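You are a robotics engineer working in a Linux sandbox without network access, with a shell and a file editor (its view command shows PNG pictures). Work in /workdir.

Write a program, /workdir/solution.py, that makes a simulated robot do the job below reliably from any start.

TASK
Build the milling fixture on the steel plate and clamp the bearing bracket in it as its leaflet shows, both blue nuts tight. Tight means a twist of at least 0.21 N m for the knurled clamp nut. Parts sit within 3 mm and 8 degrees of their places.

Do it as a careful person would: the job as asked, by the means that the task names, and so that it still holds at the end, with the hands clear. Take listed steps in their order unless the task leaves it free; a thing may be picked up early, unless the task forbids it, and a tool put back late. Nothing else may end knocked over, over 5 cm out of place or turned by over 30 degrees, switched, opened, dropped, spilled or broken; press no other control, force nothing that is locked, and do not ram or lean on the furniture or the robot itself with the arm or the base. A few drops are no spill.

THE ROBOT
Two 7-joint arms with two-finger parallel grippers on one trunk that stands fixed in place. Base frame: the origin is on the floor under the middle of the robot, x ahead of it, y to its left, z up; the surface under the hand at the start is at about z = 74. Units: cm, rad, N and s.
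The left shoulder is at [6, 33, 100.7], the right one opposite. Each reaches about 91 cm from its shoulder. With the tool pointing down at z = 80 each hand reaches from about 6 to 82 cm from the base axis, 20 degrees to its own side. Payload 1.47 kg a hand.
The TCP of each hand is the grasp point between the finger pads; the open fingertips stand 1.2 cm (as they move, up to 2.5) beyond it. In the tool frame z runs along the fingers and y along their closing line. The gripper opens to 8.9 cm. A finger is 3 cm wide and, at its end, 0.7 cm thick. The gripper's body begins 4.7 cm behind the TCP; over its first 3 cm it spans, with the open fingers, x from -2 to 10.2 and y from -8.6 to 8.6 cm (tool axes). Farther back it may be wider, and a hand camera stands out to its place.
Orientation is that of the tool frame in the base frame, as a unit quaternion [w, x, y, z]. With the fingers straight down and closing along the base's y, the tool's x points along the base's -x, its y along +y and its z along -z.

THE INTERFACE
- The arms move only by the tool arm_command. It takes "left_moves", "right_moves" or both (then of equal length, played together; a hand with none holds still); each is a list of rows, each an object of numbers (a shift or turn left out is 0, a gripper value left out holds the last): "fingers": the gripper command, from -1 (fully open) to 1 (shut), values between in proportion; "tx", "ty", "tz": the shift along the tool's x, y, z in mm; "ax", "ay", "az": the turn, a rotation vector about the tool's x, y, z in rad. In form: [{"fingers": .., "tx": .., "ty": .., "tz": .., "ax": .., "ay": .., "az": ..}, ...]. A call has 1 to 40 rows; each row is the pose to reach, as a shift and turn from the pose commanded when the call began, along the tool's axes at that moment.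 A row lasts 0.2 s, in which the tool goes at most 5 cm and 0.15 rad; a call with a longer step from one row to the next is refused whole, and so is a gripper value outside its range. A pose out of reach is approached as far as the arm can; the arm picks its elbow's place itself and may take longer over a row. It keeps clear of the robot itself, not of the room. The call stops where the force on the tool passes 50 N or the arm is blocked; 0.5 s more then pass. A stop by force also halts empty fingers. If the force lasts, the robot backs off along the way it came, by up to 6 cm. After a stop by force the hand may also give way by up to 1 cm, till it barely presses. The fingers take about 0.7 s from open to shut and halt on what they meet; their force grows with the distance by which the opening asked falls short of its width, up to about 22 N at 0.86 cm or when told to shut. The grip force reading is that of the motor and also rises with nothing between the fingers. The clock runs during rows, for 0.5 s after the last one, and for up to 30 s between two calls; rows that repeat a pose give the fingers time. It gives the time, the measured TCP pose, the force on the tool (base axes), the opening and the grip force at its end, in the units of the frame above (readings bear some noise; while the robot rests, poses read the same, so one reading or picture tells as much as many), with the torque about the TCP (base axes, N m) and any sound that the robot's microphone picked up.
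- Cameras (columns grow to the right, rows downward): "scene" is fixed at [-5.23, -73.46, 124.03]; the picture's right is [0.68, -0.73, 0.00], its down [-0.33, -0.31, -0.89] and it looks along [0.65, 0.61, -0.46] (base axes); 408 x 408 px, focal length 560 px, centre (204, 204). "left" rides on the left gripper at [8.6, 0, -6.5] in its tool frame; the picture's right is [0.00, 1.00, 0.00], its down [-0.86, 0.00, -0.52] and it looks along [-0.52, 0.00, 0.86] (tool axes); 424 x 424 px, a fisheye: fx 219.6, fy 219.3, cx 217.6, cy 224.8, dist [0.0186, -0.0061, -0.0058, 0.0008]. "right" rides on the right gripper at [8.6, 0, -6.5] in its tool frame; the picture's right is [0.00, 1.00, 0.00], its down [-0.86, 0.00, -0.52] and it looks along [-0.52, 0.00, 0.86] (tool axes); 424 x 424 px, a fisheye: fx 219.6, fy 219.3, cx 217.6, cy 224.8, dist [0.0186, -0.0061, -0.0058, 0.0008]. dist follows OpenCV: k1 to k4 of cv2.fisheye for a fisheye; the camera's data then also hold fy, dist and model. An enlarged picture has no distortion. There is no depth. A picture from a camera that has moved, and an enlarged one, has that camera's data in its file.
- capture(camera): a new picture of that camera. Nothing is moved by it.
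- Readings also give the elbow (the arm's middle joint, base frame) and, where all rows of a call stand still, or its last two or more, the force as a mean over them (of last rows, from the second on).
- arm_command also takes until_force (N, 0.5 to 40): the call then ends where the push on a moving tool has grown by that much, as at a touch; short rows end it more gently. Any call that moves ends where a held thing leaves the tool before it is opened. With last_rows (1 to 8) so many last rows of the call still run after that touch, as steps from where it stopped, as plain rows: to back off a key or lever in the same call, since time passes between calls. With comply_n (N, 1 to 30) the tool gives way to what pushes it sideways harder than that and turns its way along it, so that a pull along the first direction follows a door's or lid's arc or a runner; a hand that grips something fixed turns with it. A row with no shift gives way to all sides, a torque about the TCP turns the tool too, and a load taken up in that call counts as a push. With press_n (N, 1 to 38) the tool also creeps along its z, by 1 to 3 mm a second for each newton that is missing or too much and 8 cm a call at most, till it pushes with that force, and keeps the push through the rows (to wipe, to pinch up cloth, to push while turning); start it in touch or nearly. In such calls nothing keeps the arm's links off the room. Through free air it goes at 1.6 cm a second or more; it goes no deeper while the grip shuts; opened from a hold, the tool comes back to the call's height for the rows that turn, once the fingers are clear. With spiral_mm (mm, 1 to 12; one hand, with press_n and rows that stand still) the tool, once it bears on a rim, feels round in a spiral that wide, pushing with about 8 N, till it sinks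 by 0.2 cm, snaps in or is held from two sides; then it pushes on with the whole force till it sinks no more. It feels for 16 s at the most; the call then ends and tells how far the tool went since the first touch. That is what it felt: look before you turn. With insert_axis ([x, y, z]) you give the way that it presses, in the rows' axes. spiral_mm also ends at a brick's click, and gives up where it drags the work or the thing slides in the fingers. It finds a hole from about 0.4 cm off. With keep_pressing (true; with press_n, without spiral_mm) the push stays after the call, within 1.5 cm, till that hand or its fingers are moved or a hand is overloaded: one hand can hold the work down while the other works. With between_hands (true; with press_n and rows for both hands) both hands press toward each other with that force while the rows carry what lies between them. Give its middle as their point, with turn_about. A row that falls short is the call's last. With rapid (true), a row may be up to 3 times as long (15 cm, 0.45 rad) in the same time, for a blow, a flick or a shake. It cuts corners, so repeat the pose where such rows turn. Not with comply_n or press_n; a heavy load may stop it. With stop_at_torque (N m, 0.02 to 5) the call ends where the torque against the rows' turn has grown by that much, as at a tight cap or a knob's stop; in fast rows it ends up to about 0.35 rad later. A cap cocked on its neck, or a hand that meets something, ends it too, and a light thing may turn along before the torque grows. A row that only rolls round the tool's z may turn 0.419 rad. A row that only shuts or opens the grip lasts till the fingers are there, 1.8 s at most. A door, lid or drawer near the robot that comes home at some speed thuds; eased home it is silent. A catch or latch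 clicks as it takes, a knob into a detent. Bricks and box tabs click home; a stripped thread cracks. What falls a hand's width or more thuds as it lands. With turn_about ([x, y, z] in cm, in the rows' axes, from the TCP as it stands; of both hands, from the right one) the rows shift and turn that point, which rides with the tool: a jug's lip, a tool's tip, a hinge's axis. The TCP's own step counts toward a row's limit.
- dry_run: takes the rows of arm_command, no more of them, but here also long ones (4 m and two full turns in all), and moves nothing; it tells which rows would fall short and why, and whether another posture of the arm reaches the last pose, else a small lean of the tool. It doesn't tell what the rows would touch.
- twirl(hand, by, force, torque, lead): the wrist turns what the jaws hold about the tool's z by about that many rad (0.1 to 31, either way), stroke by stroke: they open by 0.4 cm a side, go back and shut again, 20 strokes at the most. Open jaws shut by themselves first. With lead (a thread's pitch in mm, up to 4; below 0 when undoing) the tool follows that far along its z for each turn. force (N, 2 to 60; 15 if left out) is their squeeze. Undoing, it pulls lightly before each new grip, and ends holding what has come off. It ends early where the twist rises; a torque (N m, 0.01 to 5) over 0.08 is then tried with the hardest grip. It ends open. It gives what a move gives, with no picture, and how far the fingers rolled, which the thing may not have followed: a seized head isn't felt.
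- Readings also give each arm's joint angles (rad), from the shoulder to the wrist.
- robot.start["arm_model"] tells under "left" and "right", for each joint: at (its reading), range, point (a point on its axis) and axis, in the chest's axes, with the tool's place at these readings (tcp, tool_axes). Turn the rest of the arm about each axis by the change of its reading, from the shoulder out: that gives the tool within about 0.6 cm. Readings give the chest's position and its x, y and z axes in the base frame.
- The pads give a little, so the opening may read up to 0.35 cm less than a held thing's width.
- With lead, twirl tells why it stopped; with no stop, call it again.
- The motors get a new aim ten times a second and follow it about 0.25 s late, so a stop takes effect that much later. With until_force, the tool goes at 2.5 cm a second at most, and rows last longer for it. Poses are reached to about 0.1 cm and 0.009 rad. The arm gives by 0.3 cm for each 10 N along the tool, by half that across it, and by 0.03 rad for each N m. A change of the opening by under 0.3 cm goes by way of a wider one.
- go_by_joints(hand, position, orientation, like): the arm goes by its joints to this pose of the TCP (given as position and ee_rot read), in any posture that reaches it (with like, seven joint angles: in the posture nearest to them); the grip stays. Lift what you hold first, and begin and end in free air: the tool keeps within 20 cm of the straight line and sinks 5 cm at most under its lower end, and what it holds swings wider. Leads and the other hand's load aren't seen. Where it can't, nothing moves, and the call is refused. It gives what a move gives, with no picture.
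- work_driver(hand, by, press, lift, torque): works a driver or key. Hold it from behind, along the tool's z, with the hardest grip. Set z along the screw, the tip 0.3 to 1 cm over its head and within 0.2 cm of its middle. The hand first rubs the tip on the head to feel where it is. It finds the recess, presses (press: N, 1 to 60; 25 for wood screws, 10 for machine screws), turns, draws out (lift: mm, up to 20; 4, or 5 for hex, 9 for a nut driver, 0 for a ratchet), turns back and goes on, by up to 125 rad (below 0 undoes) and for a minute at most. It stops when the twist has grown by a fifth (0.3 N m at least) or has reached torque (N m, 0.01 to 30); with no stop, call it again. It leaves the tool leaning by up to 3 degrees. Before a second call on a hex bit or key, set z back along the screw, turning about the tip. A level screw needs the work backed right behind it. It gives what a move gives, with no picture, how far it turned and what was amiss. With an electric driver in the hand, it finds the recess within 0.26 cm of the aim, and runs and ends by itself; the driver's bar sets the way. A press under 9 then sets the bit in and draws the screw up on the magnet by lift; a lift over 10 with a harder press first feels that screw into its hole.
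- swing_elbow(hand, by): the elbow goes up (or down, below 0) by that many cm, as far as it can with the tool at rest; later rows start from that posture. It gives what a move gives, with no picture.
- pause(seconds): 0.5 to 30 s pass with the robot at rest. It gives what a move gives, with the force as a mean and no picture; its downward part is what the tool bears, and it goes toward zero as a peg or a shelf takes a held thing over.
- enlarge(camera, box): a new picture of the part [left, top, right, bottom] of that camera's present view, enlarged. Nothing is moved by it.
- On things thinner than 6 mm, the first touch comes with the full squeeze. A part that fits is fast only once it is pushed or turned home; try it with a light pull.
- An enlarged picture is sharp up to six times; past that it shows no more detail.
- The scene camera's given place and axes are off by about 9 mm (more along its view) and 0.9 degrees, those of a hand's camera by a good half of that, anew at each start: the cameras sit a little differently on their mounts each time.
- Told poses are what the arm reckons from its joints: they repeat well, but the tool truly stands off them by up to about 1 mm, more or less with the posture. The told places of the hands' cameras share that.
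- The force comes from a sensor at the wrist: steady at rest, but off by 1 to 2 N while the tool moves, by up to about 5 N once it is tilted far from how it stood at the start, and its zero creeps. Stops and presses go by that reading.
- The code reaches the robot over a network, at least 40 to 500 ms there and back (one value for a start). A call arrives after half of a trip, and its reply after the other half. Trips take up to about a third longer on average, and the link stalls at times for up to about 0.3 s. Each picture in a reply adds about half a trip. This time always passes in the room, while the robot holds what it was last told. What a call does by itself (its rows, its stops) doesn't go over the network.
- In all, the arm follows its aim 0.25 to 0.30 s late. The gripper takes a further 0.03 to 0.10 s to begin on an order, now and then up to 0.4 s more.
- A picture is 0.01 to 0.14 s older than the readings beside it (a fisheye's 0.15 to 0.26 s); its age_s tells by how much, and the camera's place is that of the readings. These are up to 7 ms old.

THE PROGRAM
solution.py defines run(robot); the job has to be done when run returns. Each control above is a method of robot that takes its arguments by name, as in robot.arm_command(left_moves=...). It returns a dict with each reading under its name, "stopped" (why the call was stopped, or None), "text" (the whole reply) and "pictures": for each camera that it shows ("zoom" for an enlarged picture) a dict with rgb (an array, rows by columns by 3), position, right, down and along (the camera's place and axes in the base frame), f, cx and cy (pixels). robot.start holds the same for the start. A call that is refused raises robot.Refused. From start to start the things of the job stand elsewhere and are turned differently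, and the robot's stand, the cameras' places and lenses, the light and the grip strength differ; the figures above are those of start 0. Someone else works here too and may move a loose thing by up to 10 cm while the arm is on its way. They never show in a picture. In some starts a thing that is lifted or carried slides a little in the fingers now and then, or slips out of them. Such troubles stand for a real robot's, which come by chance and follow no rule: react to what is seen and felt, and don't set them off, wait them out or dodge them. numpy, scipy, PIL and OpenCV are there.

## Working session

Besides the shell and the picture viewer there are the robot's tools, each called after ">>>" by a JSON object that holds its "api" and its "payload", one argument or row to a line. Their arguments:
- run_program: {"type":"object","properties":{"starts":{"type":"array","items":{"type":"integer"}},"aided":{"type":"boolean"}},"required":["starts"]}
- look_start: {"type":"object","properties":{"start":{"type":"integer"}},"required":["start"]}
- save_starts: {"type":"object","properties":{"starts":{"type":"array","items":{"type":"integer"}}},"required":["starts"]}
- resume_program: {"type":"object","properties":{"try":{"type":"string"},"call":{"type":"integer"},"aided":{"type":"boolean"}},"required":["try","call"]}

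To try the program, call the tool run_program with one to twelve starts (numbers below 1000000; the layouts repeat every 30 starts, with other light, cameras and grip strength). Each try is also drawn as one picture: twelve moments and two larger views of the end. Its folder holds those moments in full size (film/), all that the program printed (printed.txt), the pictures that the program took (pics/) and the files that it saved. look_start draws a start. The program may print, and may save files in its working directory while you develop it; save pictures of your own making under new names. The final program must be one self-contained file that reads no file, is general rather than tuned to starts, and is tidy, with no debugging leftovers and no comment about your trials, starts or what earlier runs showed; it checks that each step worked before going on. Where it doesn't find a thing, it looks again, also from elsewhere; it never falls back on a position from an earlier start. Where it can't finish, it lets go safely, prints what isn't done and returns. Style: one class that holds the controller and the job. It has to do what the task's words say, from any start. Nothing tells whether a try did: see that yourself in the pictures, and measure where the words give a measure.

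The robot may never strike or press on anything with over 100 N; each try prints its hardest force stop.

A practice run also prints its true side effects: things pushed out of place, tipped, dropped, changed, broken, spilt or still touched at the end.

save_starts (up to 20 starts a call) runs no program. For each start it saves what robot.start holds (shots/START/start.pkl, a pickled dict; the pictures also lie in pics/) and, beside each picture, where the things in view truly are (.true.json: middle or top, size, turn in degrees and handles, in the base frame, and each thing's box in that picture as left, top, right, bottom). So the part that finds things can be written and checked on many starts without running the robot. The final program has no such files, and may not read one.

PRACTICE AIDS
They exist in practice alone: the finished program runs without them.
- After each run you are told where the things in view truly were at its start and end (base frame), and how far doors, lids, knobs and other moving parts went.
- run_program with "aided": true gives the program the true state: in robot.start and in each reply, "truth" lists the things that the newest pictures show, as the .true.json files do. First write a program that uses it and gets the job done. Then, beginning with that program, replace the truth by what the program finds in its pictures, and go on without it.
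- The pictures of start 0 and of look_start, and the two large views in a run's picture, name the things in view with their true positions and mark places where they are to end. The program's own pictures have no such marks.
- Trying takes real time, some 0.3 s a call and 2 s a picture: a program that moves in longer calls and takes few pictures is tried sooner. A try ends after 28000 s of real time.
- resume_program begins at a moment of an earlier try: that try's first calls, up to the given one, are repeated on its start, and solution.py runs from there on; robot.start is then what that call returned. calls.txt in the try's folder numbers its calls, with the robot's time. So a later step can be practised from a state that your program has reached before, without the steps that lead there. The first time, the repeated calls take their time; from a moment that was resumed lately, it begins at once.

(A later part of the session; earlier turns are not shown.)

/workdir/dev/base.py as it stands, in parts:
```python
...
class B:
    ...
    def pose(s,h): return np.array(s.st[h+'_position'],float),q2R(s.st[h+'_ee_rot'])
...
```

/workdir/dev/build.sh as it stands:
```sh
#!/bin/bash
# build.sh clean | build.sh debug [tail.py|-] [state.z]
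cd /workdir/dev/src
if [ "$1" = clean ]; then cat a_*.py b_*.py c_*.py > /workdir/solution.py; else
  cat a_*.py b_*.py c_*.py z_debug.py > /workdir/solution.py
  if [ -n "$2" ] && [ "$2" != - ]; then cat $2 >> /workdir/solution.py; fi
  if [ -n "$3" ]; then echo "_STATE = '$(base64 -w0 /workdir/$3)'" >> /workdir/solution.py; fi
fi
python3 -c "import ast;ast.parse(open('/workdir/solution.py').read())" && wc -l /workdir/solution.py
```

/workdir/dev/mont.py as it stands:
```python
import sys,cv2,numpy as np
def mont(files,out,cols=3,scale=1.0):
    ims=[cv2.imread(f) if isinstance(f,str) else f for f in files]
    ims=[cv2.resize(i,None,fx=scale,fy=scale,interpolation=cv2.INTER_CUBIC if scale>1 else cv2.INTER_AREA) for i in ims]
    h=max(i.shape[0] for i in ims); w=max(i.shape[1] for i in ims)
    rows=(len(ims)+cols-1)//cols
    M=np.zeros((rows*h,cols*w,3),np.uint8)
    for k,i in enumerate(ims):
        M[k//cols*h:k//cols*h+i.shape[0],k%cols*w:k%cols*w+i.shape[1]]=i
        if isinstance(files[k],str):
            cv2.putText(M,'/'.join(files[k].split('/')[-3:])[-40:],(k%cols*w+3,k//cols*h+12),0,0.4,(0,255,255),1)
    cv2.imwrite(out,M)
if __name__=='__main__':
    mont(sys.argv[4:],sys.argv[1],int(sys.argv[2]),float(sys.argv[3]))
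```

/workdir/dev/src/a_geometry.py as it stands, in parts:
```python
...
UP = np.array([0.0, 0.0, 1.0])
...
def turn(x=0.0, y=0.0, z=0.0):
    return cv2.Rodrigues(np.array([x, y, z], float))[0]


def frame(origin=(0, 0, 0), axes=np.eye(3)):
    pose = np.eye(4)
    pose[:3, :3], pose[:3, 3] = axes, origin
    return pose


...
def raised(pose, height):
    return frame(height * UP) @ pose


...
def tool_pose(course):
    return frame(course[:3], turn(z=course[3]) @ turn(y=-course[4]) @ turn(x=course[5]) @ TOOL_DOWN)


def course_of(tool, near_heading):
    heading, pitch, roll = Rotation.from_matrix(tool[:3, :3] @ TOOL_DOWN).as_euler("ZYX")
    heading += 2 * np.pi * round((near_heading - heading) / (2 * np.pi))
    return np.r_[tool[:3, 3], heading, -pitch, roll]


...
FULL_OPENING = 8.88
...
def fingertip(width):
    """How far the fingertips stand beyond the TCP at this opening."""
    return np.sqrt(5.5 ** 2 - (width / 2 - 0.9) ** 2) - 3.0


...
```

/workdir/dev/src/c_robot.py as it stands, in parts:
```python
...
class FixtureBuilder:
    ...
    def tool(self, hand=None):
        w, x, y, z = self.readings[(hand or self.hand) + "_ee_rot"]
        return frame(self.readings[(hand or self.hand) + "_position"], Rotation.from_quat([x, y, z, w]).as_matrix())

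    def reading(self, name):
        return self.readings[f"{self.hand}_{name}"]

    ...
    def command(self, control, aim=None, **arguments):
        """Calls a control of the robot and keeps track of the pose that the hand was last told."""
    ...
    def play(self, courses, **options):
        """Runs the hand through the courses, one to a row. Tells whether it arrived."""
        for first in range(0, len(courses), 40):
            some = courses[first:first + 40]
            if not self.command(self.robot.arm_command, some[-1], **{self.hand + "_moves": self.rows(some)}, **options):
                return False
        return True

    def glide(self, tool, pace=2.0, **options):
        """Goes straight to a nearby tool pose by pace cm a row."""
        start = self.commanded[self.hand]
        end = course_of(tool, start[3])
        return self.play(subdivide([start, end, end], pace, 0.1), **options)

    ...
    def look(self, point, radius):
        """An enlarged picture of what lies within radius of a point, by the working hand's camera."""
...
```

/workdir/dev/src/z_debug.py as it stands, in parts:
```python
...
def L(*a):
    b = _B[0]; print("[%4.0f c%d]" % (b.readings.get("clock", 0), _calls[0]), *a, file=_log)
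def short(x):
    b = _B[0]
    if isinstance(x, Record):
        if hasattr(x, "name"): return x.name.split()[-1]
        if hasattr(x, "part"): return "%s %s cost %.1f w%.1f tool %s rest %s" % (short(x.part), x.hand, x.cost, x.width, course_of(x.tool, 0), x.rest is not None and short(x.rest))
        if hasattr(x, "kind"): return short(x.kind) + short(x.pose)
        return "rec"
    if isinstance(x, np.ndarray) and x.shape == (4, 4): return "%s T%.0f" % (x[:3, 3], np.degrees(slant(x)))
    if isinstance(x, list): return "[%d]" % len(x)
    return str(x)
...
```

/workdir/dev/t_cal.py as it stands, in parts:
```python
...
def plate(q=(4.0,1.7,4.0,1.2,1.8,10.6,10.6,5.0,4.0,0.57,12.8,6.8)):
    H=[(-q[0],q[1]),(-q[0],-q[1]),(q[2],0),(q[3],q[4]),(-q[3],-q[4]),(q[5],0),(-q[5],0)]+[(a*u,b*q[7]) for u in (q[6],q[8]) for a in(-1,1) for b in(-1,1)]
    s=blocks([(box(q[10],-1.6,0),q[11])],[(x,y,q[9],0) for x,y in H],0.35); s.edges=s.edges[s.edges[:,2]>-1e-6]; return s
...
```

```bash
cd /workdir; for s in 44 42; do tail -7 runs/009_start$s/log.txt | head -0; grep -n "nut ready\|nut above\|saved state" runs/009_start$s/log.txt | tail -3 | cut -c1-300; grep "check_hold nut\|check_hold =>" runs/009_start$s/log.txt | tail -2;  done; grep -h "!!\|False\|dry" runs/009_start4[247]/log.txt | cut -c1-300
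```

```text
237:[ 639 c396] nut ready [[0.7604582673702711, 0.6493830594775873, 0.002205822235429085, 62.076088328334954], [0.6493864043445406, -0.7604571872486615, -0.0014711268891202613, 4.434034010797005], [0.0007221084925883023, 0.0025511615752707374, -0.9999964850607936, 83.72026401787656], [0.0, 0.0, 0.0,
238:[ 639 c396] saved state 396
240:[ 642 c397] nut above seat [ 0.01 -0.02  1.09]
[ 638 c394]    shows#53 check_hold nut [62.25  4.45 83.68] T0 0.56 True err [0.25 0.05 0.08] trueT1
[ 638 c394] check_hold =>  grip [0.05 0.08 1.9 ] axis [ 0.  0. -1.] w 2.87 cpu0.1
229:[ 615 c383] nut ready [[0.9057918335972504, -0.4237225149677649, 0.0006200789643235251, 61.87656214226876], [-0.42372215990540335, -0.9057919940313441, -0.0006282943748688378, 4.40525059983798], [0.0008278850342109995, 0.0003063627157762121, -0.9999996103740519, 83.72183199502551], [0.0, 0.0, 0.
230:[ 615 c383] saved state 383
232:[ 618 c384] nut above seat [ 0.04 -0.04  0.86]
[ 614 c381]    shows#51 check_hold nut [61.9   4.45 83.72] T0 0.53 True err [-0.   -0.15  0.12] trueT1
[ 614 c381] check_hold =>  grip [0.11 0.06 1.86] axis [ 0. -0. -1.] w 2.96 cpu0.1
[ 212 c155] plan pad [-4.   1.7  0.1] T0 => pad[58.49 32.49 75.3 ] T0 left cost 0.8 w1.8 tool [58.49 32.49 78.    0.    0.   -0.  ] rest False  cpu3.5
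[ 227 c163] pick pad[58.42 32.49 75.31] T0 left cost 0.8 w1.8 tool [58.49 32.49 78.    0.    0.   -0.  ] rest False =>  grip [0.04 0.   2.73] axis [ 0.  0. -1.] w 1.80 cpu0.1
[ 247 c173] plan pad [-4.  -1.7  0.1] T0 => pad[39.69 -3.78 75.3 ] T0 right cost 1.0 w1.8 tool [39.27 -4.2  78.    0.79 -0.   -0.  ] rest False  cpu3.3
[ 267 c183] pick pad[39.62 -3.59 75.29] T0 right cost 1.0 w1.8 tool [39.27 -4.2  78.    0.79 -0.   -0.  ] rest False =>  grip [0.52 0.   2.77] axis [-0.  0. -1.] w 1.77 cpu0.2
[ 279 c192] plan pad [4.  0.  0.1] T0 => pad[42.79 17.53 76.1 ] T0 right cost 0.8 w1.8 tool [42.79 17.53 78.8   1.05 -0.    0.  ] rest False  cpu2.0
[ 292 c200] pick pad[42.73 17.69 76.1 ] T0 right cost 0.8 w1.8 tool [42.79 17.53 78.8   1.05 -0.    0.  ] rest False =>  grip [-0.05  0.    2.61] axis [-0.  0. -1.] w 1.80 cpu0.1
[ 306 c210] plan pin [1.2  1.8  0.95] T0 => pin[62.7  30.08 76.95] T0 left cost 0.6 w1.0 tool [62.7  30.08 79.83  0.   -0.    0.  ] rest False  cpu2.4
[ 325 c220] pick pin[62.64 30.04 76.95] T0 left cost 0.6 w1.0 tool [62.7  30.08 79.83  0.   -0.    0.  ] rest False =>  grip [0.02 0.   2.87] axis [ 0.  0. -1.] w 1.00 cpu0.2
[ 338 c229] plan pin [-1.2  -1.8   0.95] T0 => pin[47.2  14.83 75.55] T90 left cost 3.3 w1.0 tool [45.29 14.29 77.73 -2.87 -0.69 -0.  ] rest False  cpu1.4
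[ 354 c237] pick pin[47.3  14.85 75.59] T90 left cost 3.3 w1.0 tool [45.29 14.29 77.73 -2.87 -0.69 -0.  ] rest False =>  grip [-0.11  0.    2.95] axis [ 0.76  0.   -0.65] w 0.95 cpu0.1
[ 387 c247] plan post [-10.6    0.     0.95] T0 => post[42.96  0.62 76.95] T0 left cost 0.4 w2.0 tool [42.96  0.62 79.09 -0.78  0.   -0.  ] rest False  cpu3.2
[ 403 c255] pick post[42.94  0.64 76.95] T0 left cost 0.4 w2.0 tool [42.96  0.62 79.09 -0.78  0.   -0.  ] rest False =>  grip [0.02 0.   2.15] axis [ 0. -0. -1.] w 2.01 cpu0.2
[ 416 c264] plan post [10.6   0.    0.95] T0 => post[69.27 31.76 76.15] T0 left cost 0.6 w2.0 tool [68.93 31.76 78.27  0.    0.17 -0.  ] rest False  cpu1.0
[ 429 c272] pick post[69.22 31.76 76.16] T0 left cost 0.6 w2.0 tool [68.93 31.76 78.27  0.    0.17 -0.  ] rest False =>  grip [0.03 0.   2.05] axis [ 0.17 -0.   -0.99] w 1.96 cpu0.1
[ 444 c281] plan bracket [0.  0.  3.1] T0 => bracket[47.93 -9.75 76.5 ] T0 left cost 0.4 w5.6 tool [47.93 -9.75 78.26 -0.54 -0.   -0.  ] rest False  cpu0.4
[ 457 c289] pick bracket[47.91 -9.84 76.48] T0 left cost 0.4 w5.6 tool [47.93 -9.75 78.26 -0.54 -0.   -0.  ] rest False =>  grip [-0.09  0.    1.82] axis [ 0.  0. -1.] w 5.59 cpu0.2
[ 470 c298] plan strap [-7.75  0.    2.92] T0 => strap[ 45.9  -35.46  75.4 ] T0 right cost 0.6 w2.4 tool [ 45.7  -35.47  77.54   0.06  -0.    -0.  ] rest False  cpu0.5
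[ 487 c308] pick strap[ 45.92 -35.45  75.39] T0 right cost 0.6 w2.4 tool [ 45.7  -35.47  77.54   0.06  -0.    -0.  ] rest False =>  grip [0.14 0.   2.11] axis [ 0.  0. -1.] w 2.40 cpu0.3
[ 504 c317] plan strap [7.75 0.   2.92] T0 => strap[ 69.33 -35.12  75.4 ] T0 right cost 0.9 w2.4 tool [ 69.22 -35.28  77.54   0.96  -0.    -0.  ] rest False  cpu0.2
[ 517 c325] pick strap[ 69.36 -35.07  75.39] T0 right cost 0.9 w2.4 tool [ 69.22 -35.28  77.54   0.96  -0.    -0.  ] rest False =>  grip [0.21 0.   2.16] axis [-0. -0. -1.] w 2.40 cpu0.2
[ 535 c334] plan washer [-7.4   0.    3.82] T0 => washer[ 54.97 -20.92  75.9 ] T0 right cost 1.4 w2.1 tool [ 54.97 -20.92  77.84   0.27   0.     0.  ] rest False  cpu2.7
[ 551 c342] pick washer[ 54.99 -20.87  75.91] T0 right cost 1.4 w2.1 tool [ 54.97 -20.92  77.84   0.27   0.     0.  ] rest False =>  grip [0.02 0.   1.99] axis [ 0. -0. -1.] w 2.28 cpu0.2
[ 563 c351] plan washer [7.4  0.   3.82] T0 => washer[ 54.97 -26.41  75.9 ] T0 right cost 1.4 w2.1 tool [ 54.97 -26.41  77.84   0.     0.    -0.  ] rest False  cpu1.0
[ 577 c359] pick washer[ 54.97 -26.39  75.91] T0 right cost 1.4 w2.1 tool [ 54.97 -26.41  77.84   0.     0.    -0.  ] rest False =>  grip [0.01 0.   2.02] axis [-0.01  0.   -1.  ] w 2.12 cpu0.2
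[ 589 c368] plan nut [-7.4   0.    5.02] T0 => nut[ 44.9  -18.86  75.7 ] T0 left cost 0.5 w2.8 tool [ 44.9  -18.86  77.62  -1.04  -0.    -0.  ] rest False  cpu3.2
[ 609 c378] pick nut[ 44.86 -19.02  75.71] T0 left cost 0.5 w2.8 tool [ 44.9  -18.86  77.62  -1.04  -0.    -0.  ] rest False =>  grip [0.05 0.   1.94] axis [-0. -0. -1.] w 2.96 cpu0.2
[ 222 c155] plan pad [-4.   1.7  0.1] T0 => pad[42.79 -0.81 76.1 ] T0 left cost 0.8 w1.8 tool [42.79 -0.81 78.8  -0.78 -0.   -0.  ] rest False  cpu6.4
[ 241 c163] pick pad[42.81 -0.78 76.1 ] T0 left cost 0.8 w1.8 tool [42.79 -0.81 78.8  -0.78 -0.   -0.  ] rest False =>  grip [-0.06  0.    2.7 ] axis [-0.  0. -1.] w 1.80 cpu0.2
[ 254 c172] plan pad [-4.  -1.7  0.1] T0 => pad[66.73 33.31 75.3 ] T0 left cost 1.0 w1.8 tool [66.13 33.31 78.    0.01 -0.   -0.  ] rest False  cpu3.5
[ 269 c180] pick pad[66.71 33.31 75.3 ] T0 left cost 1.0 w1.8 tool [66.13 33.31 78.    0.01 -0.   -0.  ] rest False =>  grip [0.6  0.   2.71] axis [-0.  0. -1.] w 1.77 cpu0.2
[ 297 c193] !! pick pad[48.02 34.57 74.9 ] T90 right cost 4.9 w1.8 tool [48.79 32.76 76.87  1.97  0.87  0.  ] rest [47.1   0.93 76.1 ] T0 RAISED the hand was stopped on its way
[ 323 c208] plan pad [4.  0.  0.1] T0 => pad[47.11  0.92 76.1 ] T0 right cost 0.8 w1.8 tool [47.11  0.92 78.8   0.62 -0.    0.  ] rest False  cpu2.1
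[ 337 c216] pick pad[47.1   0.88 76.1 ] T0 right cost 0.8 w1.8 tool [47.11  0.92 78.8   0.62 -0.    0.  ] rest False =>  grip [-0.03  0.    2.68] axis [ 0. -0. -1.] w 1.80 cpu0.1
[ 349 c225] plan pin [1.2  1.8  0.95] T0 => pin[49.01 17.6  76.95] T0 right cost 0.6 w1.0 tool [49.01 17.6  79.84  0.79 -0.    0.  ] rest False  cpu3.8
[ 365 c233] pick pin[49.23 17.72 76.96] T0 right cost 0.6 w1.0 tool [49.01 17.6  79.84  0.79 -0.    0.  ] rest False =>  grip [-0.    0.    2.91] axis [-0.  0. -1.] w 1.00 cpu0.2
[ 380 c243] plan pin [-1.2  -1.8   0.95] T0 => pin[70.92  8.29 76.95] T0 left cost 0.7 w1.0 tool [70.92  8.29 79.84 -0.25 -0.    0.  ] rest False  cpu1.5
[ 399 c253] pick pin[70.9   8.29 76.95] T0 left cost 0.7 w1.0 tool [70.92  8.29 79.84 -0.25 -0.    0.  ] rest False =>  grip [-0.04  0.    2.87] axis [-0.  0. -1.] w 0.95 cpu0.2
[ 412 c262] plan post [-10.6    0.     0.95] T0 => post[41.42  9.13 76.15] T0 left cost 0.4 w2.0 tool [41.42  9.13 78.3  -0.52  0.   -0.  ] rest False  cpu3.8
[ 429 c270] pick post[41.35  9.13 76.16] T0 left cost 0.4 w2.0 tool [41.42  9.13 78.3  -0.52  0.   -0.  ] rest False =>  grip [0.02 0.   2.15] axis [-0.    0.01 -1.  ] w 2.01 cpu0.1
[ 442 c279] plan post [10.6   0.    0.95] T0 => post[52.62 -2.16 76.95] T0 right cost 0.4 w2.0 tool [52.62 -2.16 79.1   0.27  0.    0.  ] rest False  cpu2.0
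[ 462 c289] pick post[52.57 -2.2  76.96] T0 right cost 0.4 w2.0 tool [52.62 -2.16 79.1   0.27  0.    0.  ] rest False =>  grip [-0.08  0.    2.25] axis [ 0. -0. -1.] w 1.96 cpu0.2
[ 476 c298] plan bracket [0.  0.  3.1] T0 => bracket[ 43.6  -21.66  76.5 ] T0 right cost 0.4 w5.6 tool [ 43.6  -21.66  78.27   0.95   0.     0.  ] rest False  cpu0.4
[ 489 c306] pick bracket[ 43.62 -21.7   76.47] T0 right cost 0.4 w5.6 tool [ 43.6  -21.66  78.27   0.95   0.     0.  ] rest False =>  grip [0.03 0.   1.76] axis [ 0.  0. -1.] w 5.59 cpu0.2
[ 503 c315] plan strap [-7.75  0.    2.92] T0 => strap[ 54.5  -36.01  75.4 ] T0 right cost 0.8 w2.4 tool [ 54.52 -36.21  77.54   1.68  -0.     0.  ] rest False  cpu0.3
[ 516 c323] pick strap[ 54.5  -36.02  75.39] T0 right cost 0.8 w2.4 tool [ 54.52 -36.21  77.54   1.68  -0.     0.  ] rest False =>  grip [0.13 0.   2.2 ] axis [-0. -0. -1.] w 2.40 cpu0.2
[ 533 c332] plan strap [7.75 0.   2.92] T0 => strap[ 66.19 -20.64  75.4 ] T0 right cost 0.6 w2.4 tool [ 65.99 -20.63  77.54  -0.04  -0.     0.  ] rest False  cpu0.2
[ 546 c340] pick strap[ 66.17 -20.69  75.4 ] T0 right cost 0.6 w2.4 tool [ 65.99 -20.63  77.54  -0.04  -0.     0.  ] rest False =>  grip [0.19 0.   2.19] axis [ 0.  0. -1.] w 2.40 cpu0.2
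[ 564 c349] plan washer [-7.4   0.    3.82] T0 => washer[ 55.12 -26.45  75.9 ] T0 right cost 1.4 w2.1 tool [ 55.12 -26.45  77.85   0.01  -0.     0.  ] rest False  cpu2.8
[ 580 c357] pick washer[ 55.14 -26.5   75.91] T0 right cost 1.4 w2.1 tool [ 55.12 -26.45  77.85   0.01  -0.     0.  ] rest False =>  grip [-0.05  0.    1.89] axis [-0. -0. -1.] w 2.12 cpu0.2
[ 593 c366] plan washer [7.4  0.   3.82] T0 => washer[ 55.12 -20.97  75.9 ] T0 right cost 1.4 w2.1 tool [ 55.12 -20.97  77.85   0.01  -0.     0.  ] rest False  cpu1.0
[ 606 c374] pick washer[ 55.14 -21.01  75.91] T0 right cost 1.4 w2.1 tool [ 55.12 -20.97  77.85   0.01  -0.     0.  ] rest False =>  grip [-0.01  0.    1.94] axis [ 0.  0. -1.] w 2.12 cpu0.2
[ 618 c383] plan nut [-7.4   0.    5.02] T0 => nut[ 65.14 -27.55  75.7 ] T0 right cost 0.6 w2.8 tool [ 65.14 -27.55  77.63   0.01  -0.     0.  ] rest False  cpu3.0
[ 633 c391] pick nut[ 65.15 -27.61  75.71] T0 right cost 0.6 w2.8 tool [ 65.14 -27.55  77.63   0.01  -0.     0.  ] rest False =>  grip [-0.    0.    1.96] axis [-0.  0. -1.] w 2.87 cpu0.1
[ 206 c161]    shows#13 identify pin [ 78.07 -11.21  75.78] T71 0.27 False err [38.97 -9.61 -0.32] trueT0
[ 211 c167]    shows#14 identify pin [76.95 -1.62 74.96] T75 0.26 False err [37.85 -0.02 -1.14] trueT0
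[ 218 c173]    shows#15 identify pin [ 77.25 -19.51  74.49] T87 0.25 False err [ 38.15 -17.91  -1.61] trueT0
[ 224 c179] plan pad [-4.   1.7  0.1] T0 => pad[64.79 32.   75.3 ] T0 left cost 0.8 w1.8 tool [64.79 32.   78.   -0.01  0.   -0.  ] rest False  cpu3.3
[ 243 c189] pick pad[64.79 32.04 75.31] T0 left cost 0.8 w1.8 tool [64.79 32.   78.   -0.01  0.   -0.  ] rest False =>  grip [0.02 0.   2.77] axis [-0. -0. -1.] w 1.79 cpu0.2
[ 261 c199] plan pad [-4.  -1.7  0.1] T0 => pad[71.19 13.27 76.1 ] T0 left cost 1.0 w1.8 tool [70.61 13.42 78.8  -0.27 -0.   -0.  ] rest False  cpu2.3
[ 274 c207] pick pad[71.22 13.34 76.11] T0 left cost 1.0 w1.8 tool [70.61 13.42 78.8  -0.27 -0.   -0.  ] rest False =>  grip [0.59 0.   2.68] axis [ 0. -0. -1.] w 1.79 cpu0.2
[ 286 c216] plan pad [4.  0.  0.1] T0 => pad[74.22  7.67 75.3 ] T0 left cost 1.1 w1.8 tool [73.83  7.78 78.16 -0.27  0.17 -0.  ] rest False  cpu0.8
[ 297 c224] pick pad[74.24  7.71 75.3 ] T0 left cost 1.1 w1.8 tool [73.83  7.78 78.16 -0.27  0.17 -0.  ] rest False =>  grip [-0.2   0.    2.97] axis [ 0.18 -0.   -0.98] w 1.79 cpu0.2
[ 308 c233] plan pin [1.2  1.8  0.95] T0 => pin[39.16 -1.46 76.15] T0 right cost 0.6 w1.0 tool [39.16 -1.46 79.04  0.78 -0.   -0.  ] rest False  cpu4.7
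[ 330 c243] pick pin[39.12 -1.44 76.15] T0 right cost 0.6 w1.0 tool [39.16 -1.46 79.04  0.78 -0.   -0.  ] rest False =>  grip [-0.03  0.    2.94] axis [ 0. -0. -1.] w 0.99 cpu0.3
[ 341 c252] plan pin [-1.2  -1.8   0.95] T0 => pin[51.86 34.6  76.15] T0 left cost 0.7 w1.0 tool [52.15 34.77 79.01  0.52 -0.17  0.  ] rest False  cpu1.9
[ 358 c262] pick pin[51.83 34.66 76.15] T0 left cost 0.7 w1.0 tool [52.15 34.77 79.01  0.52 -0.17  0.  ] rest False =>  grip [0.16 0.   2.83] axis [-0.18  0.   -0.98] w 0.99 cpu0.3
[ 372 c271] plan post [-10.6    0.     0.95] T0 => post[58.9  29.61 77.35] T0 left cost 0.4 w2.0 tool [58.9  29.61 79.5  -0.01  0.   -0.  ] rest False  cpu3.1
[ 379 c273] !! pick post[58.9  29.61 77.35] T0 left cost 0.4 w2.0 tool [58.9  29.61 79.5  -0.01  0.   -0.  ] rest False RAISED the hand was stopped on its way
[ 379 c273] plan post [-10.6    0.     0.95] T0 => post[58.9  29.61 77.35] T0 left cost 0.4 w2.0 tool [58.9  29.61 79.5  -0.01  0.   -0.  ] rest False  cpu3.4
[ 392 c281] pick post[59.06 29.63 77.33] T0 left cost 0.4 w2.0 tool [58.9  29.61 79.5  -0.01  0.   -0.  ] rest False =>  grip [0.   0.   2.15] axis [ 0. -0. -1.] w 2.01 cpu0.1
[ 430 c305] plan post [10.6   0.    0.95] T0 => post[49.06 -2.78 76.95] T0 right cost 0.4 w2.0 tool [49.06 -2.78 79.1   0.69 -0.    0.  ] rest False  cpu2.3
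[ 442 c309] !! pick post[49.06 -2.78 76.95] T0 right cost 0.4 w2.0 tool [49.06 -2.78 79.1   0.69 -0.    0.  ] rest False RAISED the hand was stopped on its way
[ 442 c309] plan post [10.6   0.    0.95] T0 => post[49.06 -2.78 76.95] T0 right cost 0.4 w2.0 tool [49.06 -2.78 79.1   0.69 -0.    0.  ] rest False  cpu1.9
[ 447 c313] !! pick post[49.06 -2.78 76.95] T0 right cost 0.4 w2.0 tool [49.06 -2.78 79.1   0.69 -0.    0.  ] rest False RAISED the heel post is not where it was
[ 456 c322] plan post [10.6   0.    0.95] T0 => post[49.11 -2.32 76.95] T0 right cost 0.4 w2.0 tool [49.11 -2.32 79.1   0.52 -0.    0.  ] rest False  cpu2.6
[ 469 c330] pick post[49.06 -2.31 76.96] T0 right cost 0.4 w2.0 tool [49.11 -2.32 79.1   0.52 -0.    0.  ] rest False =>  grip [0.01 0.   2.18] axis [-0. -0. -1.] w 2.01 cpu0.2
[ 481 c339] plan bracket [0.  0.  3.1] T0 => bracket[43.15  6.58 76.5 ] T0 right cost 0.4 w5.6 tool [43.15  6.58 78.26  0.21 -0.    0.  ] rest False  cpu0.6
[ 494 c347] pick bracket[43.12  6.71 76.47] T0 right cost 0.4 w5.6 tool [43.15  6.58 78.26  0.21 -0.    0.  ] rest False =>  grip [-0.01  0.    1.81] axis [-0. -0. -1.] w 0.00 cpu0.2
[ 497 c349] !! check_hold RAISED the bearing bracket slipped out of the fingers
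[ 541 c390] plan bracket [0.  0.  3.1] T0 => bracket[43.6   6.38 76.5 ] T0 right cost 0.4 w5.6 tool [43.6   6.38 78.26  0.19 -0.    0.  ] rest False  cpu0.6
[ 560 c400] pick bracket[43.56  6.56 76.47] T0 right cost 0.4 w5.6 tool [43.6   6.38 78.26  0.19 -0.    0.  ] rest False =>  grip [-0.02  0.    1.81] axis [-0. -0. -1.] w 5.59 cpu0.2
[ 573 c409] plan strap [-7.75  0.    2.92] T0 => strap[ 44.77 -36.36  75.4 ] T0 right cost 0.8 w2.4 tool [ 44.81 -36.17  77.54  -1.75  -0.    -0.  ] rest False  cpu0.3
[ 585 c417] pick strap[ 44.8  -36.38  75.38] T0 right cost 0.8 w2.4 tool [ 44.81 -36.17  77.54  -1.75  -0.    -0.  ] rest False =>  grip [0.15 0.   2.1 ] axis [ 0. -0. -1.] w 2.39 cpu0.2
[ 585 c418]    dry: right hand would fall short: row 5, 6, 7 (row 5: joint 1, 7 at its end (1 is at the shoulder); short by 5.4 cm and 2.583 rad; another posture of the arm reaches the last pose) J [ 1.72 -0.23 -1.83  2.52 -0.39  0.61  1.97]
[ 585 c418] !! carry [62.09  4.87 79.72] T0 3.5999999999999996 RAISED the arm cannot bring the clamping strap there
[ 585 c419]    dry: right hand would fall short: row 5, 6, 7 (row 5: joint 1, 7 at its end (1 is at the shoulder); short by 4.1 cm and 2.461 rad; another posture of the arm reaches the last pose) J [ 1.72 -0.23 -1.83  2.52 -0.39  0.61  1.97]
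[ 585 c419] !! carry [49.05 -0.8  75.4 ] T0 1.5 RAISED the arm cannot bring the clamping strap there
[ 585 c419] !! carry [49.05 -0.8  75.4 ] T0 1.5 RAISED the arm cannot bring the clamping strap there
[ 585 c419] !! carry [49.05 -0.8  75.4 ] T0 1.5 RAISED the arm cannot bring the clamping strap there
[ 585 c419] !! carry [49.05 -0.8  75.4 ] T0 1.5 RAISED the arm cannot bring the clamping strap there
[ 585 c419] !! carry [49.05 -0.8  75.4 ] T0 1.5 RAISED the arm cannot bring the clamping strap there
[ 585 c419] !! carry [49.05 -0.8  75.4 ] T0 1.5 RAISED the arm cannot bring the clamping strap there
[ 585 c419] !! fill strap [-7.75  0.    2.92] T0 RAISED a clamping strap could not be put in its place
```

```bash
cd /workdir; sed -i 's/x.rest is not None and short(x.rest)/short(x.rest) if x.rest is not None else "-"/' dev/src/z_debug.py; grep -B8 "nut ready" runs/009_start44/log.txt | cut -c1-200 | tail -8; grep -A3 "nut ready" runs/009_start44/log.txt | tail -2| cut -c1-250; grep -h -B2 "stopped on its way" runs/009_start4[47]/log.txt | grep arm_comm | cut -c1-330; grep -A3 "^27[0-2] \|^30[5-7] " runs/009_start47/joints.txt | cut -c1-150 | head; grep "^19[0-3] " runs/009_start44/joints.txt; python3 dev/mont.py /tmp/m.png 3 1 runs/009_start44/o05[23]* runs/009_start42/o051* runs/009_start44/o050* runs/009_start44/o051* runs/009_start44/o046*
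```

```text
[ 628 c389]      arm_command {'until_force': 6} -> [ 65.18 -27.59  77.65] F [0.2 0.  0.2] M [0.01 0.01 0.  ] w 3.93 | None | {}
[ 633 c391] pick nut[ 65.15 -27.61  75.71] T0 right cost 0.6 w2.8 tool [ 65.14 -27.55  77.63   0.01  -0.     0.  ] rest False =>  grip [-0.    0.    1.96] axis [-0.  0. -1.] w 2.87 cpu0.1
[ 638 c393] carry [62.07  4.45 81.82] T0 1.8 => [62.07  4.45 81.82] T0 course [62.1   4.46 85.58  0.71 -0.   -0.  ] cpu0.2
[ 638 c394]    shows#53 check_hold nut [62.25  4.45 83.68] T0 0.56 True err [0.25 0.05 0.08] trueT1
[ 638 c394] check_hold =>  grip [0.05 0.08 1.9 ] axis [ 0.  0. -1.] w 2.87 cpu0.1
[ 638 c395] plate_as_seen => [62.24 -2.99 76.79] T0 shift [ 0.1  -0.04 -0.01] rot [0.04 0.05 0.17] cpu0.0
[ 638 c395] aim [62.17  4.4  81.82] T0 => [62.08  4.43 83.72] T180 course [62.08  4.43 83.72  0.71  0.   -0.  ] cpu0.0
[ 639 c396] nut ready [[0.7604582673702711, 0.6493830594775873, 0.002205822235429085, 62.076088328334954], [0.6493864043445406, -0.7604571872486615, -0.0014711268891202613, 4.434034010797005], [0.0007
[ 639 c397]      arm_command {'until_force': 4} -> [62.09  4.41 84.81] F [-0.1 -0.2  0.5] M [0.01 0.   0.  ] w 2.81 | stopped in row 9 (right hand): the force on the tool changed by as much as was asked; the  | {'stopped in row 9 (right hand)': "the 
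[ 642 c397] nut above seat [ 0.01 -0.02  1.09]
270 left insert [60.37 -2.13 83.49] [ 0.14  1.13  1.01  1.02 -0.95  1.55 -0.34] [ 32.79  24.7  110.8 ]
273 left pick [58.94 29.58 82.93] [-0.87  0.69  1.07  1.93 -0.73  0.99  0.54] [ 22.69  45.8  121.71]
275 left pick [58.85 29.63 83.18] [-0.88  0.67  1.07  1.94 -0.72  0.98  0.54] [ 22.5   45.49 122.09]
276 left pick [58.84 29.65 83.17] [-0.88  0.67  1.07  1.94 -0.72  0.98  0.54] [ 22.5   45.59 122.11]
--
305 left set_down [47.1  -4.11 82.88] [ 0.32  0.84  0.94  1.76 -1.43  1.63 -0.68] [ 27.4   21.39 117.89]
307 left pick [34.13 48.04 97.95] [-2.39  1.01  2.23  2.43 -0.73  1.51  0.21] [ -8.    51.78 119.11]
309 right pick [48.9  -2.84 82.45] [ 2.76 -0.75 -1.99  1.95 -0.83  1.02  0.47] [ 27.8  -36.7  120.59]
311 right pick [49.03 -2.73 82.8 ] [ 2.76 -0.75 -1.98  1.94 -0.82  1.03  0.46] [ 27.79 -36.6  120.6 ]
312 right pick [49.03 -2.74 82.8 ] [ 2.76 -0.75 -1.98  1.94 -0.82  1.03  0.46] [ 27.79 -36.7  120.59]
191 left pick [33.96 47.98 97.85] [-1.2  -0.66  0.59  2.49  0.37  1.25 -0.83] [  3.48  18.5  126.6 ]
193 right pick [48.54 32.76 79.33] [ 0.81  1.22  0.02  0.86  1.02  0.95 -1.74] [ 25.98 -11.6  105.91]
```

View /tmp/m.png

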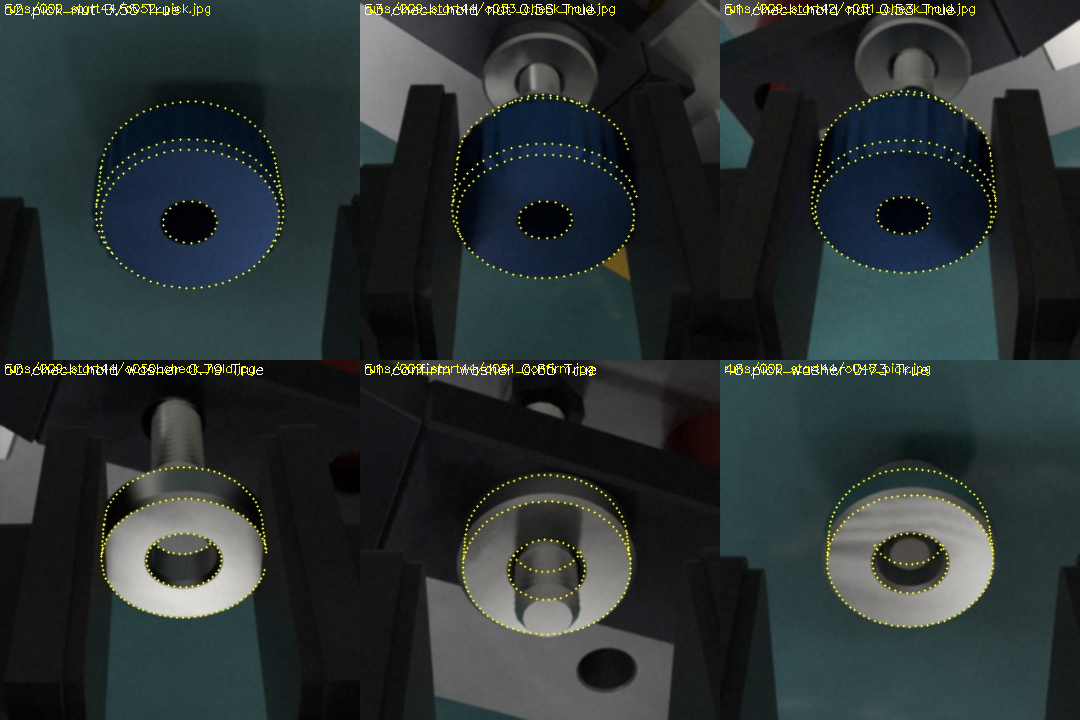

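```bash
cd /workdir; cat > dev/src/x_nut1.py <<'E'
def T(b, r, tag):
    b.readings.update(r); L(tag, r["text"][:900].replace("\n", " | "))
def truthnut(b):
    b.look(b.held.pose[:3, 3] if b.held else b.plate[:3, 3], 4)
    L("TRUE", [(t["centre"], t.get("yaw"), t["tilt"]) for t in _truth["now"] if "nut" in t["name"]])
def _main(b):
    h = b.hand
    b.glide(raised(b.tool(), -1.2), 0.08, until_force=4); truthnut(b)
    T(b, b.robot.twirl(hand=h, by=6.3, force=15, lead=1.25), "twirl1"); truthnut(b)
    for i in range(4):
        T(b, b.robot.twirl(hand=h, by=31, force=15, lead=1.25, torque=0.3), "twirl"); truthnut(b)
E
dev/build.sh debug x_nut1.py runs/009_start42/state_383.z
```

```text
1231 /workdir/solution.py
```

>>> {"api": "resume_program", "payload": {
  "try": "009_start42",
  "call": 383,
  "aided": true
}}

```text
start 42: the program ran to its end; ended at 794 s after 12 calls; force stops 0; side effects: none; picture: runs/010_start42/film.png
truly, at the start (base frame, cm): rest pad middle [39.7, -3.7, 75.3], turned -12.0 degrees; rest pad middle [42.8, 17.6, 76.1], turned -126.0 degrees; rest pad middle [58.5, 32.6, 75.3], turned 108.0 degrees; locating pin middle [47.2, 14.9, 75.5], turned -74.0 degrees; locating pin middle [62.7, 30.2, 76.9], turned 167.0 degrees; heel post middle [43.0, 0.7, 77.0], turned -1.0 degrees; heel post middle [69.3, 31.9, 76.2], turned -34.0 degrees; bearing bracket middle [48.0, -9.8, 76.5], turned -121.0 degrees; clamping strap middle [69.4, -35.2, 75.4], turned 55.0 degrees; thick washer middle [55.0, -21.0, 75.9], turned -90.0 degrees; clamping strap middle [45.9, -35.6, 75.4], turned 3.0 degrees; thick washer middle [55.0, -26.5, 75.9], turned -90.0 degrees; knurled clamp nut middle [44.9, -19.0, 75.7], turned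 -176.0 degrees; knurled clamp nut middle [43.3, -25.5, 75.7], turned 88.0 degrees; fixture kit board middle [57.0, -3.0, 75.2], turned -90.0 degrees; fixture plate middle [62.0, -3.0, 78.3], turned -90.0 degrees
truly, at the end (base frame, cm): rest pad middle [60.3, 1.0, 76.9], turned -27.0 degrees; rest pad middle [62.0, -7.0, 76.9], turned -131.0 degrees; rest pad middle [63.7, 1.0, 76.9], turned 78.0 degrees; locating pin middle [60.2, -1.8, 77.7], turned 23.0 degrees; locating pin middle [63.8, -4.2, 77.7], turned 141.0 degrees; heel post middle [62.0, 7.6, 77.8], turned -16.0 degrees; heel post middle [62.0, -13.6, 77.8], turned -114.0 degrees; bearing bracket middle [62.1, -3.0, 79.9], turned -90.0 degrees; clamping strap middle [62.0, -10.8, 79.8], turned -90.0 degrees; thick washer middle [62.0, 4.4, 80.7], turned -74.0 degrees; clamping strap middle [62.0, 4.8, 79.8], turned 90.0 degrees; thick washer middle [62.0, -10.4, 80.7], turned -69.0 degrees; knurled clamp nut middle [62.0, 4.4, 81.9], turned -173.0 degrees; knurled clamp nut middle [43.3, -25.5, 75.7], turned 88.0 degrees; fixture kit board middle [57.0, -3.0, 75.2], turned -90.0 degrees; fixture plate middle [62.0, -3.0, 78.3], turned -90.0 degrees
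placed 12 cpu 2 events 0
```

```bash
cd /workdir; grep -v "^$" runs/010_start42/log.txt | grep -v " twirl {" | cut -c1-1000 | sed 's/right_[a-z_ ]*: [^|]*| //g; s/chest [a-z]*: [^|]*|//g'; cat runs/010_start42/joints.txt
```

```text
[ 615 c384]      arm_command {'until_force': 4} -> [61.92  4.38 84.58] F [ 1.  -0.2 -0.1] M [ 0.01  0.02 -0.03] w 2.96 | stopped in row 9 (left hand): the force on the tool changed by as much as was asked; the c | {'stopped in row 9 (left hand)': "the force on the tool changed by as much as was asked; the commanded pose now lies on the row's line, as far along as the tool got"}
[ 619 c385] TRUE [([62.0, 4.4, 82.6], -141.0, 0), ([43.3, -25.5, 75.7], 88.0, 0)]
[ 638 c386] twirl1 clock: 638.0 | left_position: [62.01, 4.33, 84.49] | left_ee_rot: [0.0, 0.22, 0.976, -0.002] | left_force: [0.0, -0.2, -0.1] | left_mean force: [0.14, -0.22, -0.23] | left_ft_torque: [0.04, -0.01, -0.01] | left_gripper_width: 4.49 | left_grasp_force: 0.0 | left_joint angles: [-0.087, 0.833, 0.803, 1.435, -0.62, 1.14, -2.773] | left_elbow: [30.41, 31.29, 117.71] |   fingers rolled: 6.283 | strokes: 3
[ 638 c387] TRUE [([62.0, 4.4, 82.5], -142.0, 0), ([43.3, -25.5, 75.7], 88.0, 0)]
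[ 697 c388] twirl clock: 697.4 | left_position: [61.99, 4.34, 84.38] | left_ee_rot: [0.004, 0.224, 0.975, -0.001] | left_force: [0.1, 0.0, -0.1] | left_mean force: [0.07, 0.0, -0.05] | left_ft_torque: [0.02, 0.02, -0.01] | left_gripper_width: 4.49 | left_grasp_force: 0.0 | left_joint angles: [-0.031, 0.784, 0.703, 1.457, -0.541, 1.091, -2.819] | left_elbow: [29.6, 30.4, 118.61] |   fingers rolled: 15.708 | strokes: 6
[ 697 c389] TRUE [([62.0, 4.4, 82.2], 38.0, 0), ([43.3, -25.5, 75.7], 88.0, 0)]
[ 759 c390] twirl clock: 759.0 | left_position: [61.97, 4.36, 84.2] | left_ee_rot: [-0.001, 0.227, 0.974, -0.005] | left_force: [0.2, 0.1, 0.0] | left_mean force: [0.23, 0.06, -0.08] | left_ft_torque: [-0.01, 0.04, -0.03] | left_gripper_width: 4.49 | left_grasp_force: 0.1 | left_joint angles: [-0.024, 0.787, 0.691, 1.45, -0.522, 1.094, -2.838] | left_elbow: [29.7, 30.2, 118.51] |   fingers rolled: 15.708 | strokes: 6
[ 759 c391] TRUE [([62.0, 4.4, 81.9], -143.0, 0), ([43.3, -25.5, 75.7], 88.0, 0)]
[ 781 c392] twirl clock: 780.9 | left_position: [61.95, 4.38, 84.22] | left_ee_rot: [0.004, 0.887, -0.463, 0.002] | left_force: [0.2, 0.2, 0.0] | left_mean force: [0.19, 0.18, -0.05] | left_ft_torque: [-0.01, 0.03, -0.02] | left_gripper_width: 4.49 | left_grasp_force: 0.1 | left_joint angles: [0.309, 0.67, 0.213, 1.475, -0.147, 1.011, -0.407] | left_elbow: [26.81, 25.19, 120.5] |   fingers rolled: 0.175 | strokes: 2 | stopped: the twist at the wrist rose to the torque asked for
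[ 781 c393] TRUE [([62.0, 4.4, 81.9], -168.0, 0), ([43.3, -25.5, 75.7], 88.0, 0)]
[ 794 c394] twirl clock: 794.2 | left_position: [61.95, 4.35, 84.23] | left_ee_rot: [0.003, 0.748, -0.664, 0.001] | left_force: [0.2, 0.2, 0.0] | left_mean force: [0.17, 0.13, -0.02] | left_ft_torque: [-0.02, 0.03, -0.03] | left_gripper_width: 4.49 | left_grasp_force: 0.2 | left_joint angles: [0.244, 0.682, 0.304, 1.47, -0.216, 1.021, -0.855] | left_elbow: [27.31, 26.12, 120.31] |   fingers rolled: 0.367 | strokes: 2 | stopped: the twist at the wrist rose to the torque asked for
[ 794 c395] TRUE [([62.0, 4.4, 81.9], -173.0, 0), ([43.3, -25.5, 75.7], 88.0, 0)]
384 left  [61.92  4.38 84.58] [ 0.16  0.7   0.43  1.46 -0.32  1.05  0.22] [ 27.9   27.3  120.01]
386 left  [62.01  4.33 84.49] [-0.09  0.83  0.8   1.44 -0.62  1.14 -2.77] [ 30.41  31.29 117.71]
388 left  [61.99  4.34 84.38] [-0.03  0.78  0.7   1.46 -0.54  1.09 -2.82] [ 29.6   30.4  118.61]
390 left  [61.97  4.36 84.2 ] [-0.02  0.79  0.69  1.45 -0.52  1.09 -2.84] [ 29.7   30.2  118.51]
392 left  [61.95  4.38 84.22] [ 0.31  0.67  0.21  1.48 -0.15  1.01 -0.41] [ 26.81  25.19 120.5 ]
394 left  [61.95  4.35 84.23] [ 0.24  0.68  0.3   1.47 -0.22  1.02 -0.85] [ 27.31  26.12 120.31]
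```

```bash
cd /workdir; cat > dev/src/x_nut2.py <<'E'
def truthnut(b):
    b.look(b.plate[:3, 3], 14)
    L("TRUE", [(t["centre"], t.get("yaw"), t["tilt"]) for t in _truth["now"] if "nut" in t["name"]][:1])
def R(b, tag, axis):
    F = np.array(b.reading("force")); M = np.array(b.reading("ft_torque")) + np.cross(b.tool()[:3, 3] - axis, F) / 100
    L(tag, "pos", b.tool()[:3, 3], "F", F, "Mz %.3f raw %.3f" % (M[2], b.reading("ft_torque")[2]), "w", b.reading("gripper_width"), "g", b.reading("grasp_force"), str(b.readings["stopped"])[:60], b.readings.get("sound"))
def fingers(b, width):
    b.command(b.robot.arm_command, b.commanded[b.hand], **{b.hand + "_moves": [{"fingers": float(np.clip(1 - 2 * width / FULL_OPENING, -1, 1))}]})
def sweep(b, axis, angle, step=0.14, lead=0.125, **opt):
    start = b.commanded[b.hand]; tool = tool_pose(start); n = int(np.ceil(abs(angle) / step))
    cs = [course_of(frame(axis - UP * lead * a / 2 / np.pi, turn(z=-a)) @ frame(-axis) @ tool, start[3] - a) for a in np.linspace(0, angle, n + 1)[1:]]
    b.play(cs, **opt); return start[3] - b.commanded[b.hand][3]
def _main(b):
    h = b.hand; part = b.held; PITCH = 0.5
    b.glide(raised(b.tool(), -1.2), 0.08, until_force=4); truthnut(b)
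    axis = (b.tool() @ part.grip)[:3, 3]; R(b, "touch", axis)
    sweep(b, axis, -0.8, lead=0); R(b, "back", axis)
    got = sweep(b, axis, 1.6, press_n=4, insert_axis=[0, 0, 1], stop_at_torque=0.15); R(b, "first %.2f" % got, axis); truthnut(b)
    fingers(b, 3.9); R(b, "open", axis); truthnut(b)
    c = b.commanded[h].copy(); nut = np.r_[axis[:2], (b.tool() @ part.grip)[2, 3]]
    c[4] = PITCH; c[:3] = nut + 0.25 * UP - tool_pose(c)[:3, 2] * (fingertip(2.9) - 0.35); b.glide(tool_pose(c))
    total = got
    for i in range(30):
        sweep(b, axis, -got, lead=0); fingers(b, 0); R(b, "shut", axis)
        got = sweep(b, axis, 2.0 if i else got, stop_at_torque=0.12); total += got; R(b, "turned %.2f total %.1f" % (got, total), axis)
        if b.readings["stopped"]: break
        fingers(b, 3.9)
        if i % 6 == 0: R(b, "open", axis); truthnut(b)
    truthnut(b); fingers(b, 3.9); sweep(b, axis, -got, lead=0); fingers(b, 0); R(b, "shut", axis)
    for i in range(18):
        sweep(b, axis, 0.1, 0.05); R(b, "inc", axis)
        if i % 6 == 5: truthnut(b)
    fingers(b, 3.9); R(b, "open", axis); truthnut(b)
E
dev/build.sh debug x_nut2.py runs/009_start42/state_383.z
```

```text
1253 /workdir/solution.py
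```

>>> {"api": "resume_program", "payload": {
  "try": "009_start42",
  "call": 383,
  "aided": true
}}

```text
start 42: the program ran to its end; ended at 851 s after 113 calls; force stops 0; side effects: none; picture: runs/011_start42/film.png
truly, at the start (base frame, cm): rest pad middle [39.7, -3.7, 75.3], turned -12.0 degrees; rest pad middle [42.8, 17.6, 76.1], turned -126.0 degrees; rest pad middle [58.5, 32.6, 75.3], turned 108.0 degrees; locating pin middle [47.2, 14.9, 75.5], turned -74.0 degrees; locating pin middle [62.7, 30.2, 76.9], turned 167.0 degrees; heel post middle [43.0, 0.7, 77.0], turned -1.0 degrees; heel post middle [69.3, 31.9, 76.2], turned -34.0 degrees; bearing bracket middle [48.0, -9.8, 76.5], turned -121.0 degrees; clamping strap middle [69.4, -35.2, 75.4], turned 55.0 degrees; thick washer middle [55.0, -21.0, 75.9], turned -90.0 degrees; clamping strap middle [45.9, -35.6, 75.4], turned 3.0 degrees; thick washer middle [55.0, -26.5, 75.9], turned -90.0 degrees; knurled clamp nut middle [44.9, -19.0, 75.7], turned -176.0 degrees; knurled clamp nut middle [43.3, -25.5, 75.7], turned 88.0 degrees; fixture kit board middle [57.0, -3.0, 75.2], turned -90.0 degrees; fixture plate middle [62.0, -3.0, 78.3], turned -90.0 degrees
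truly, at the end (base frame, cm): locating pin middle [60.3, -1.9, 77.7], turned 23.0 degrees; locating pin middle [63.9, -4.3, 77.7], turned 141.0 degrees; heel post middle [62.1, 7.6, 77.8], turned -16.0 degrees; heel post middle [62.0, -13.7, 77.8], turned -114.0 degrees; bearing bracket middle [62.1, -3.1, 79.9], turned -90.0 degrees; clamping strap middle [62.0, -10.8, 79.8], turned -90.0 degrees; thick washer middle [62.1, 4.3, 80.7], turned -73.0 degrees; clamping strap middle [62.1, 4.8, 79.8], turned 90.0 degrees; thick washer middle [62.0, -10.4, 80.7], turned -69.0 degrees; knurled clamp nut middle [62.0, 4.3, 81.9], turned 171.0 degrees; knurled clamp nut middle [43.3, -25.5, 75.7], turned 88.0 degrees; fixture kit board middle [57.0, -3.0, 75.2], turned -90.0 degrees; fixture plate middle [62.0, -3.1, 78.3], turned -90.0 degrees; towel middle [84.6, 19.5, 75.9], its own corners [[82.9, 18.6, 74.1], [78.7, 11.1, 75.2], [89.6, 11.0, 74.1], [93.1, 31.3, 74.1]], 25% lying open; leaflet middle [89.8, -14.9, 87.3], turned -95.0 degrees; clamping knob middle [74.7, 45.8, 75.8], turned -90.0 degrees
placed 12 cpu 3 events 0
```

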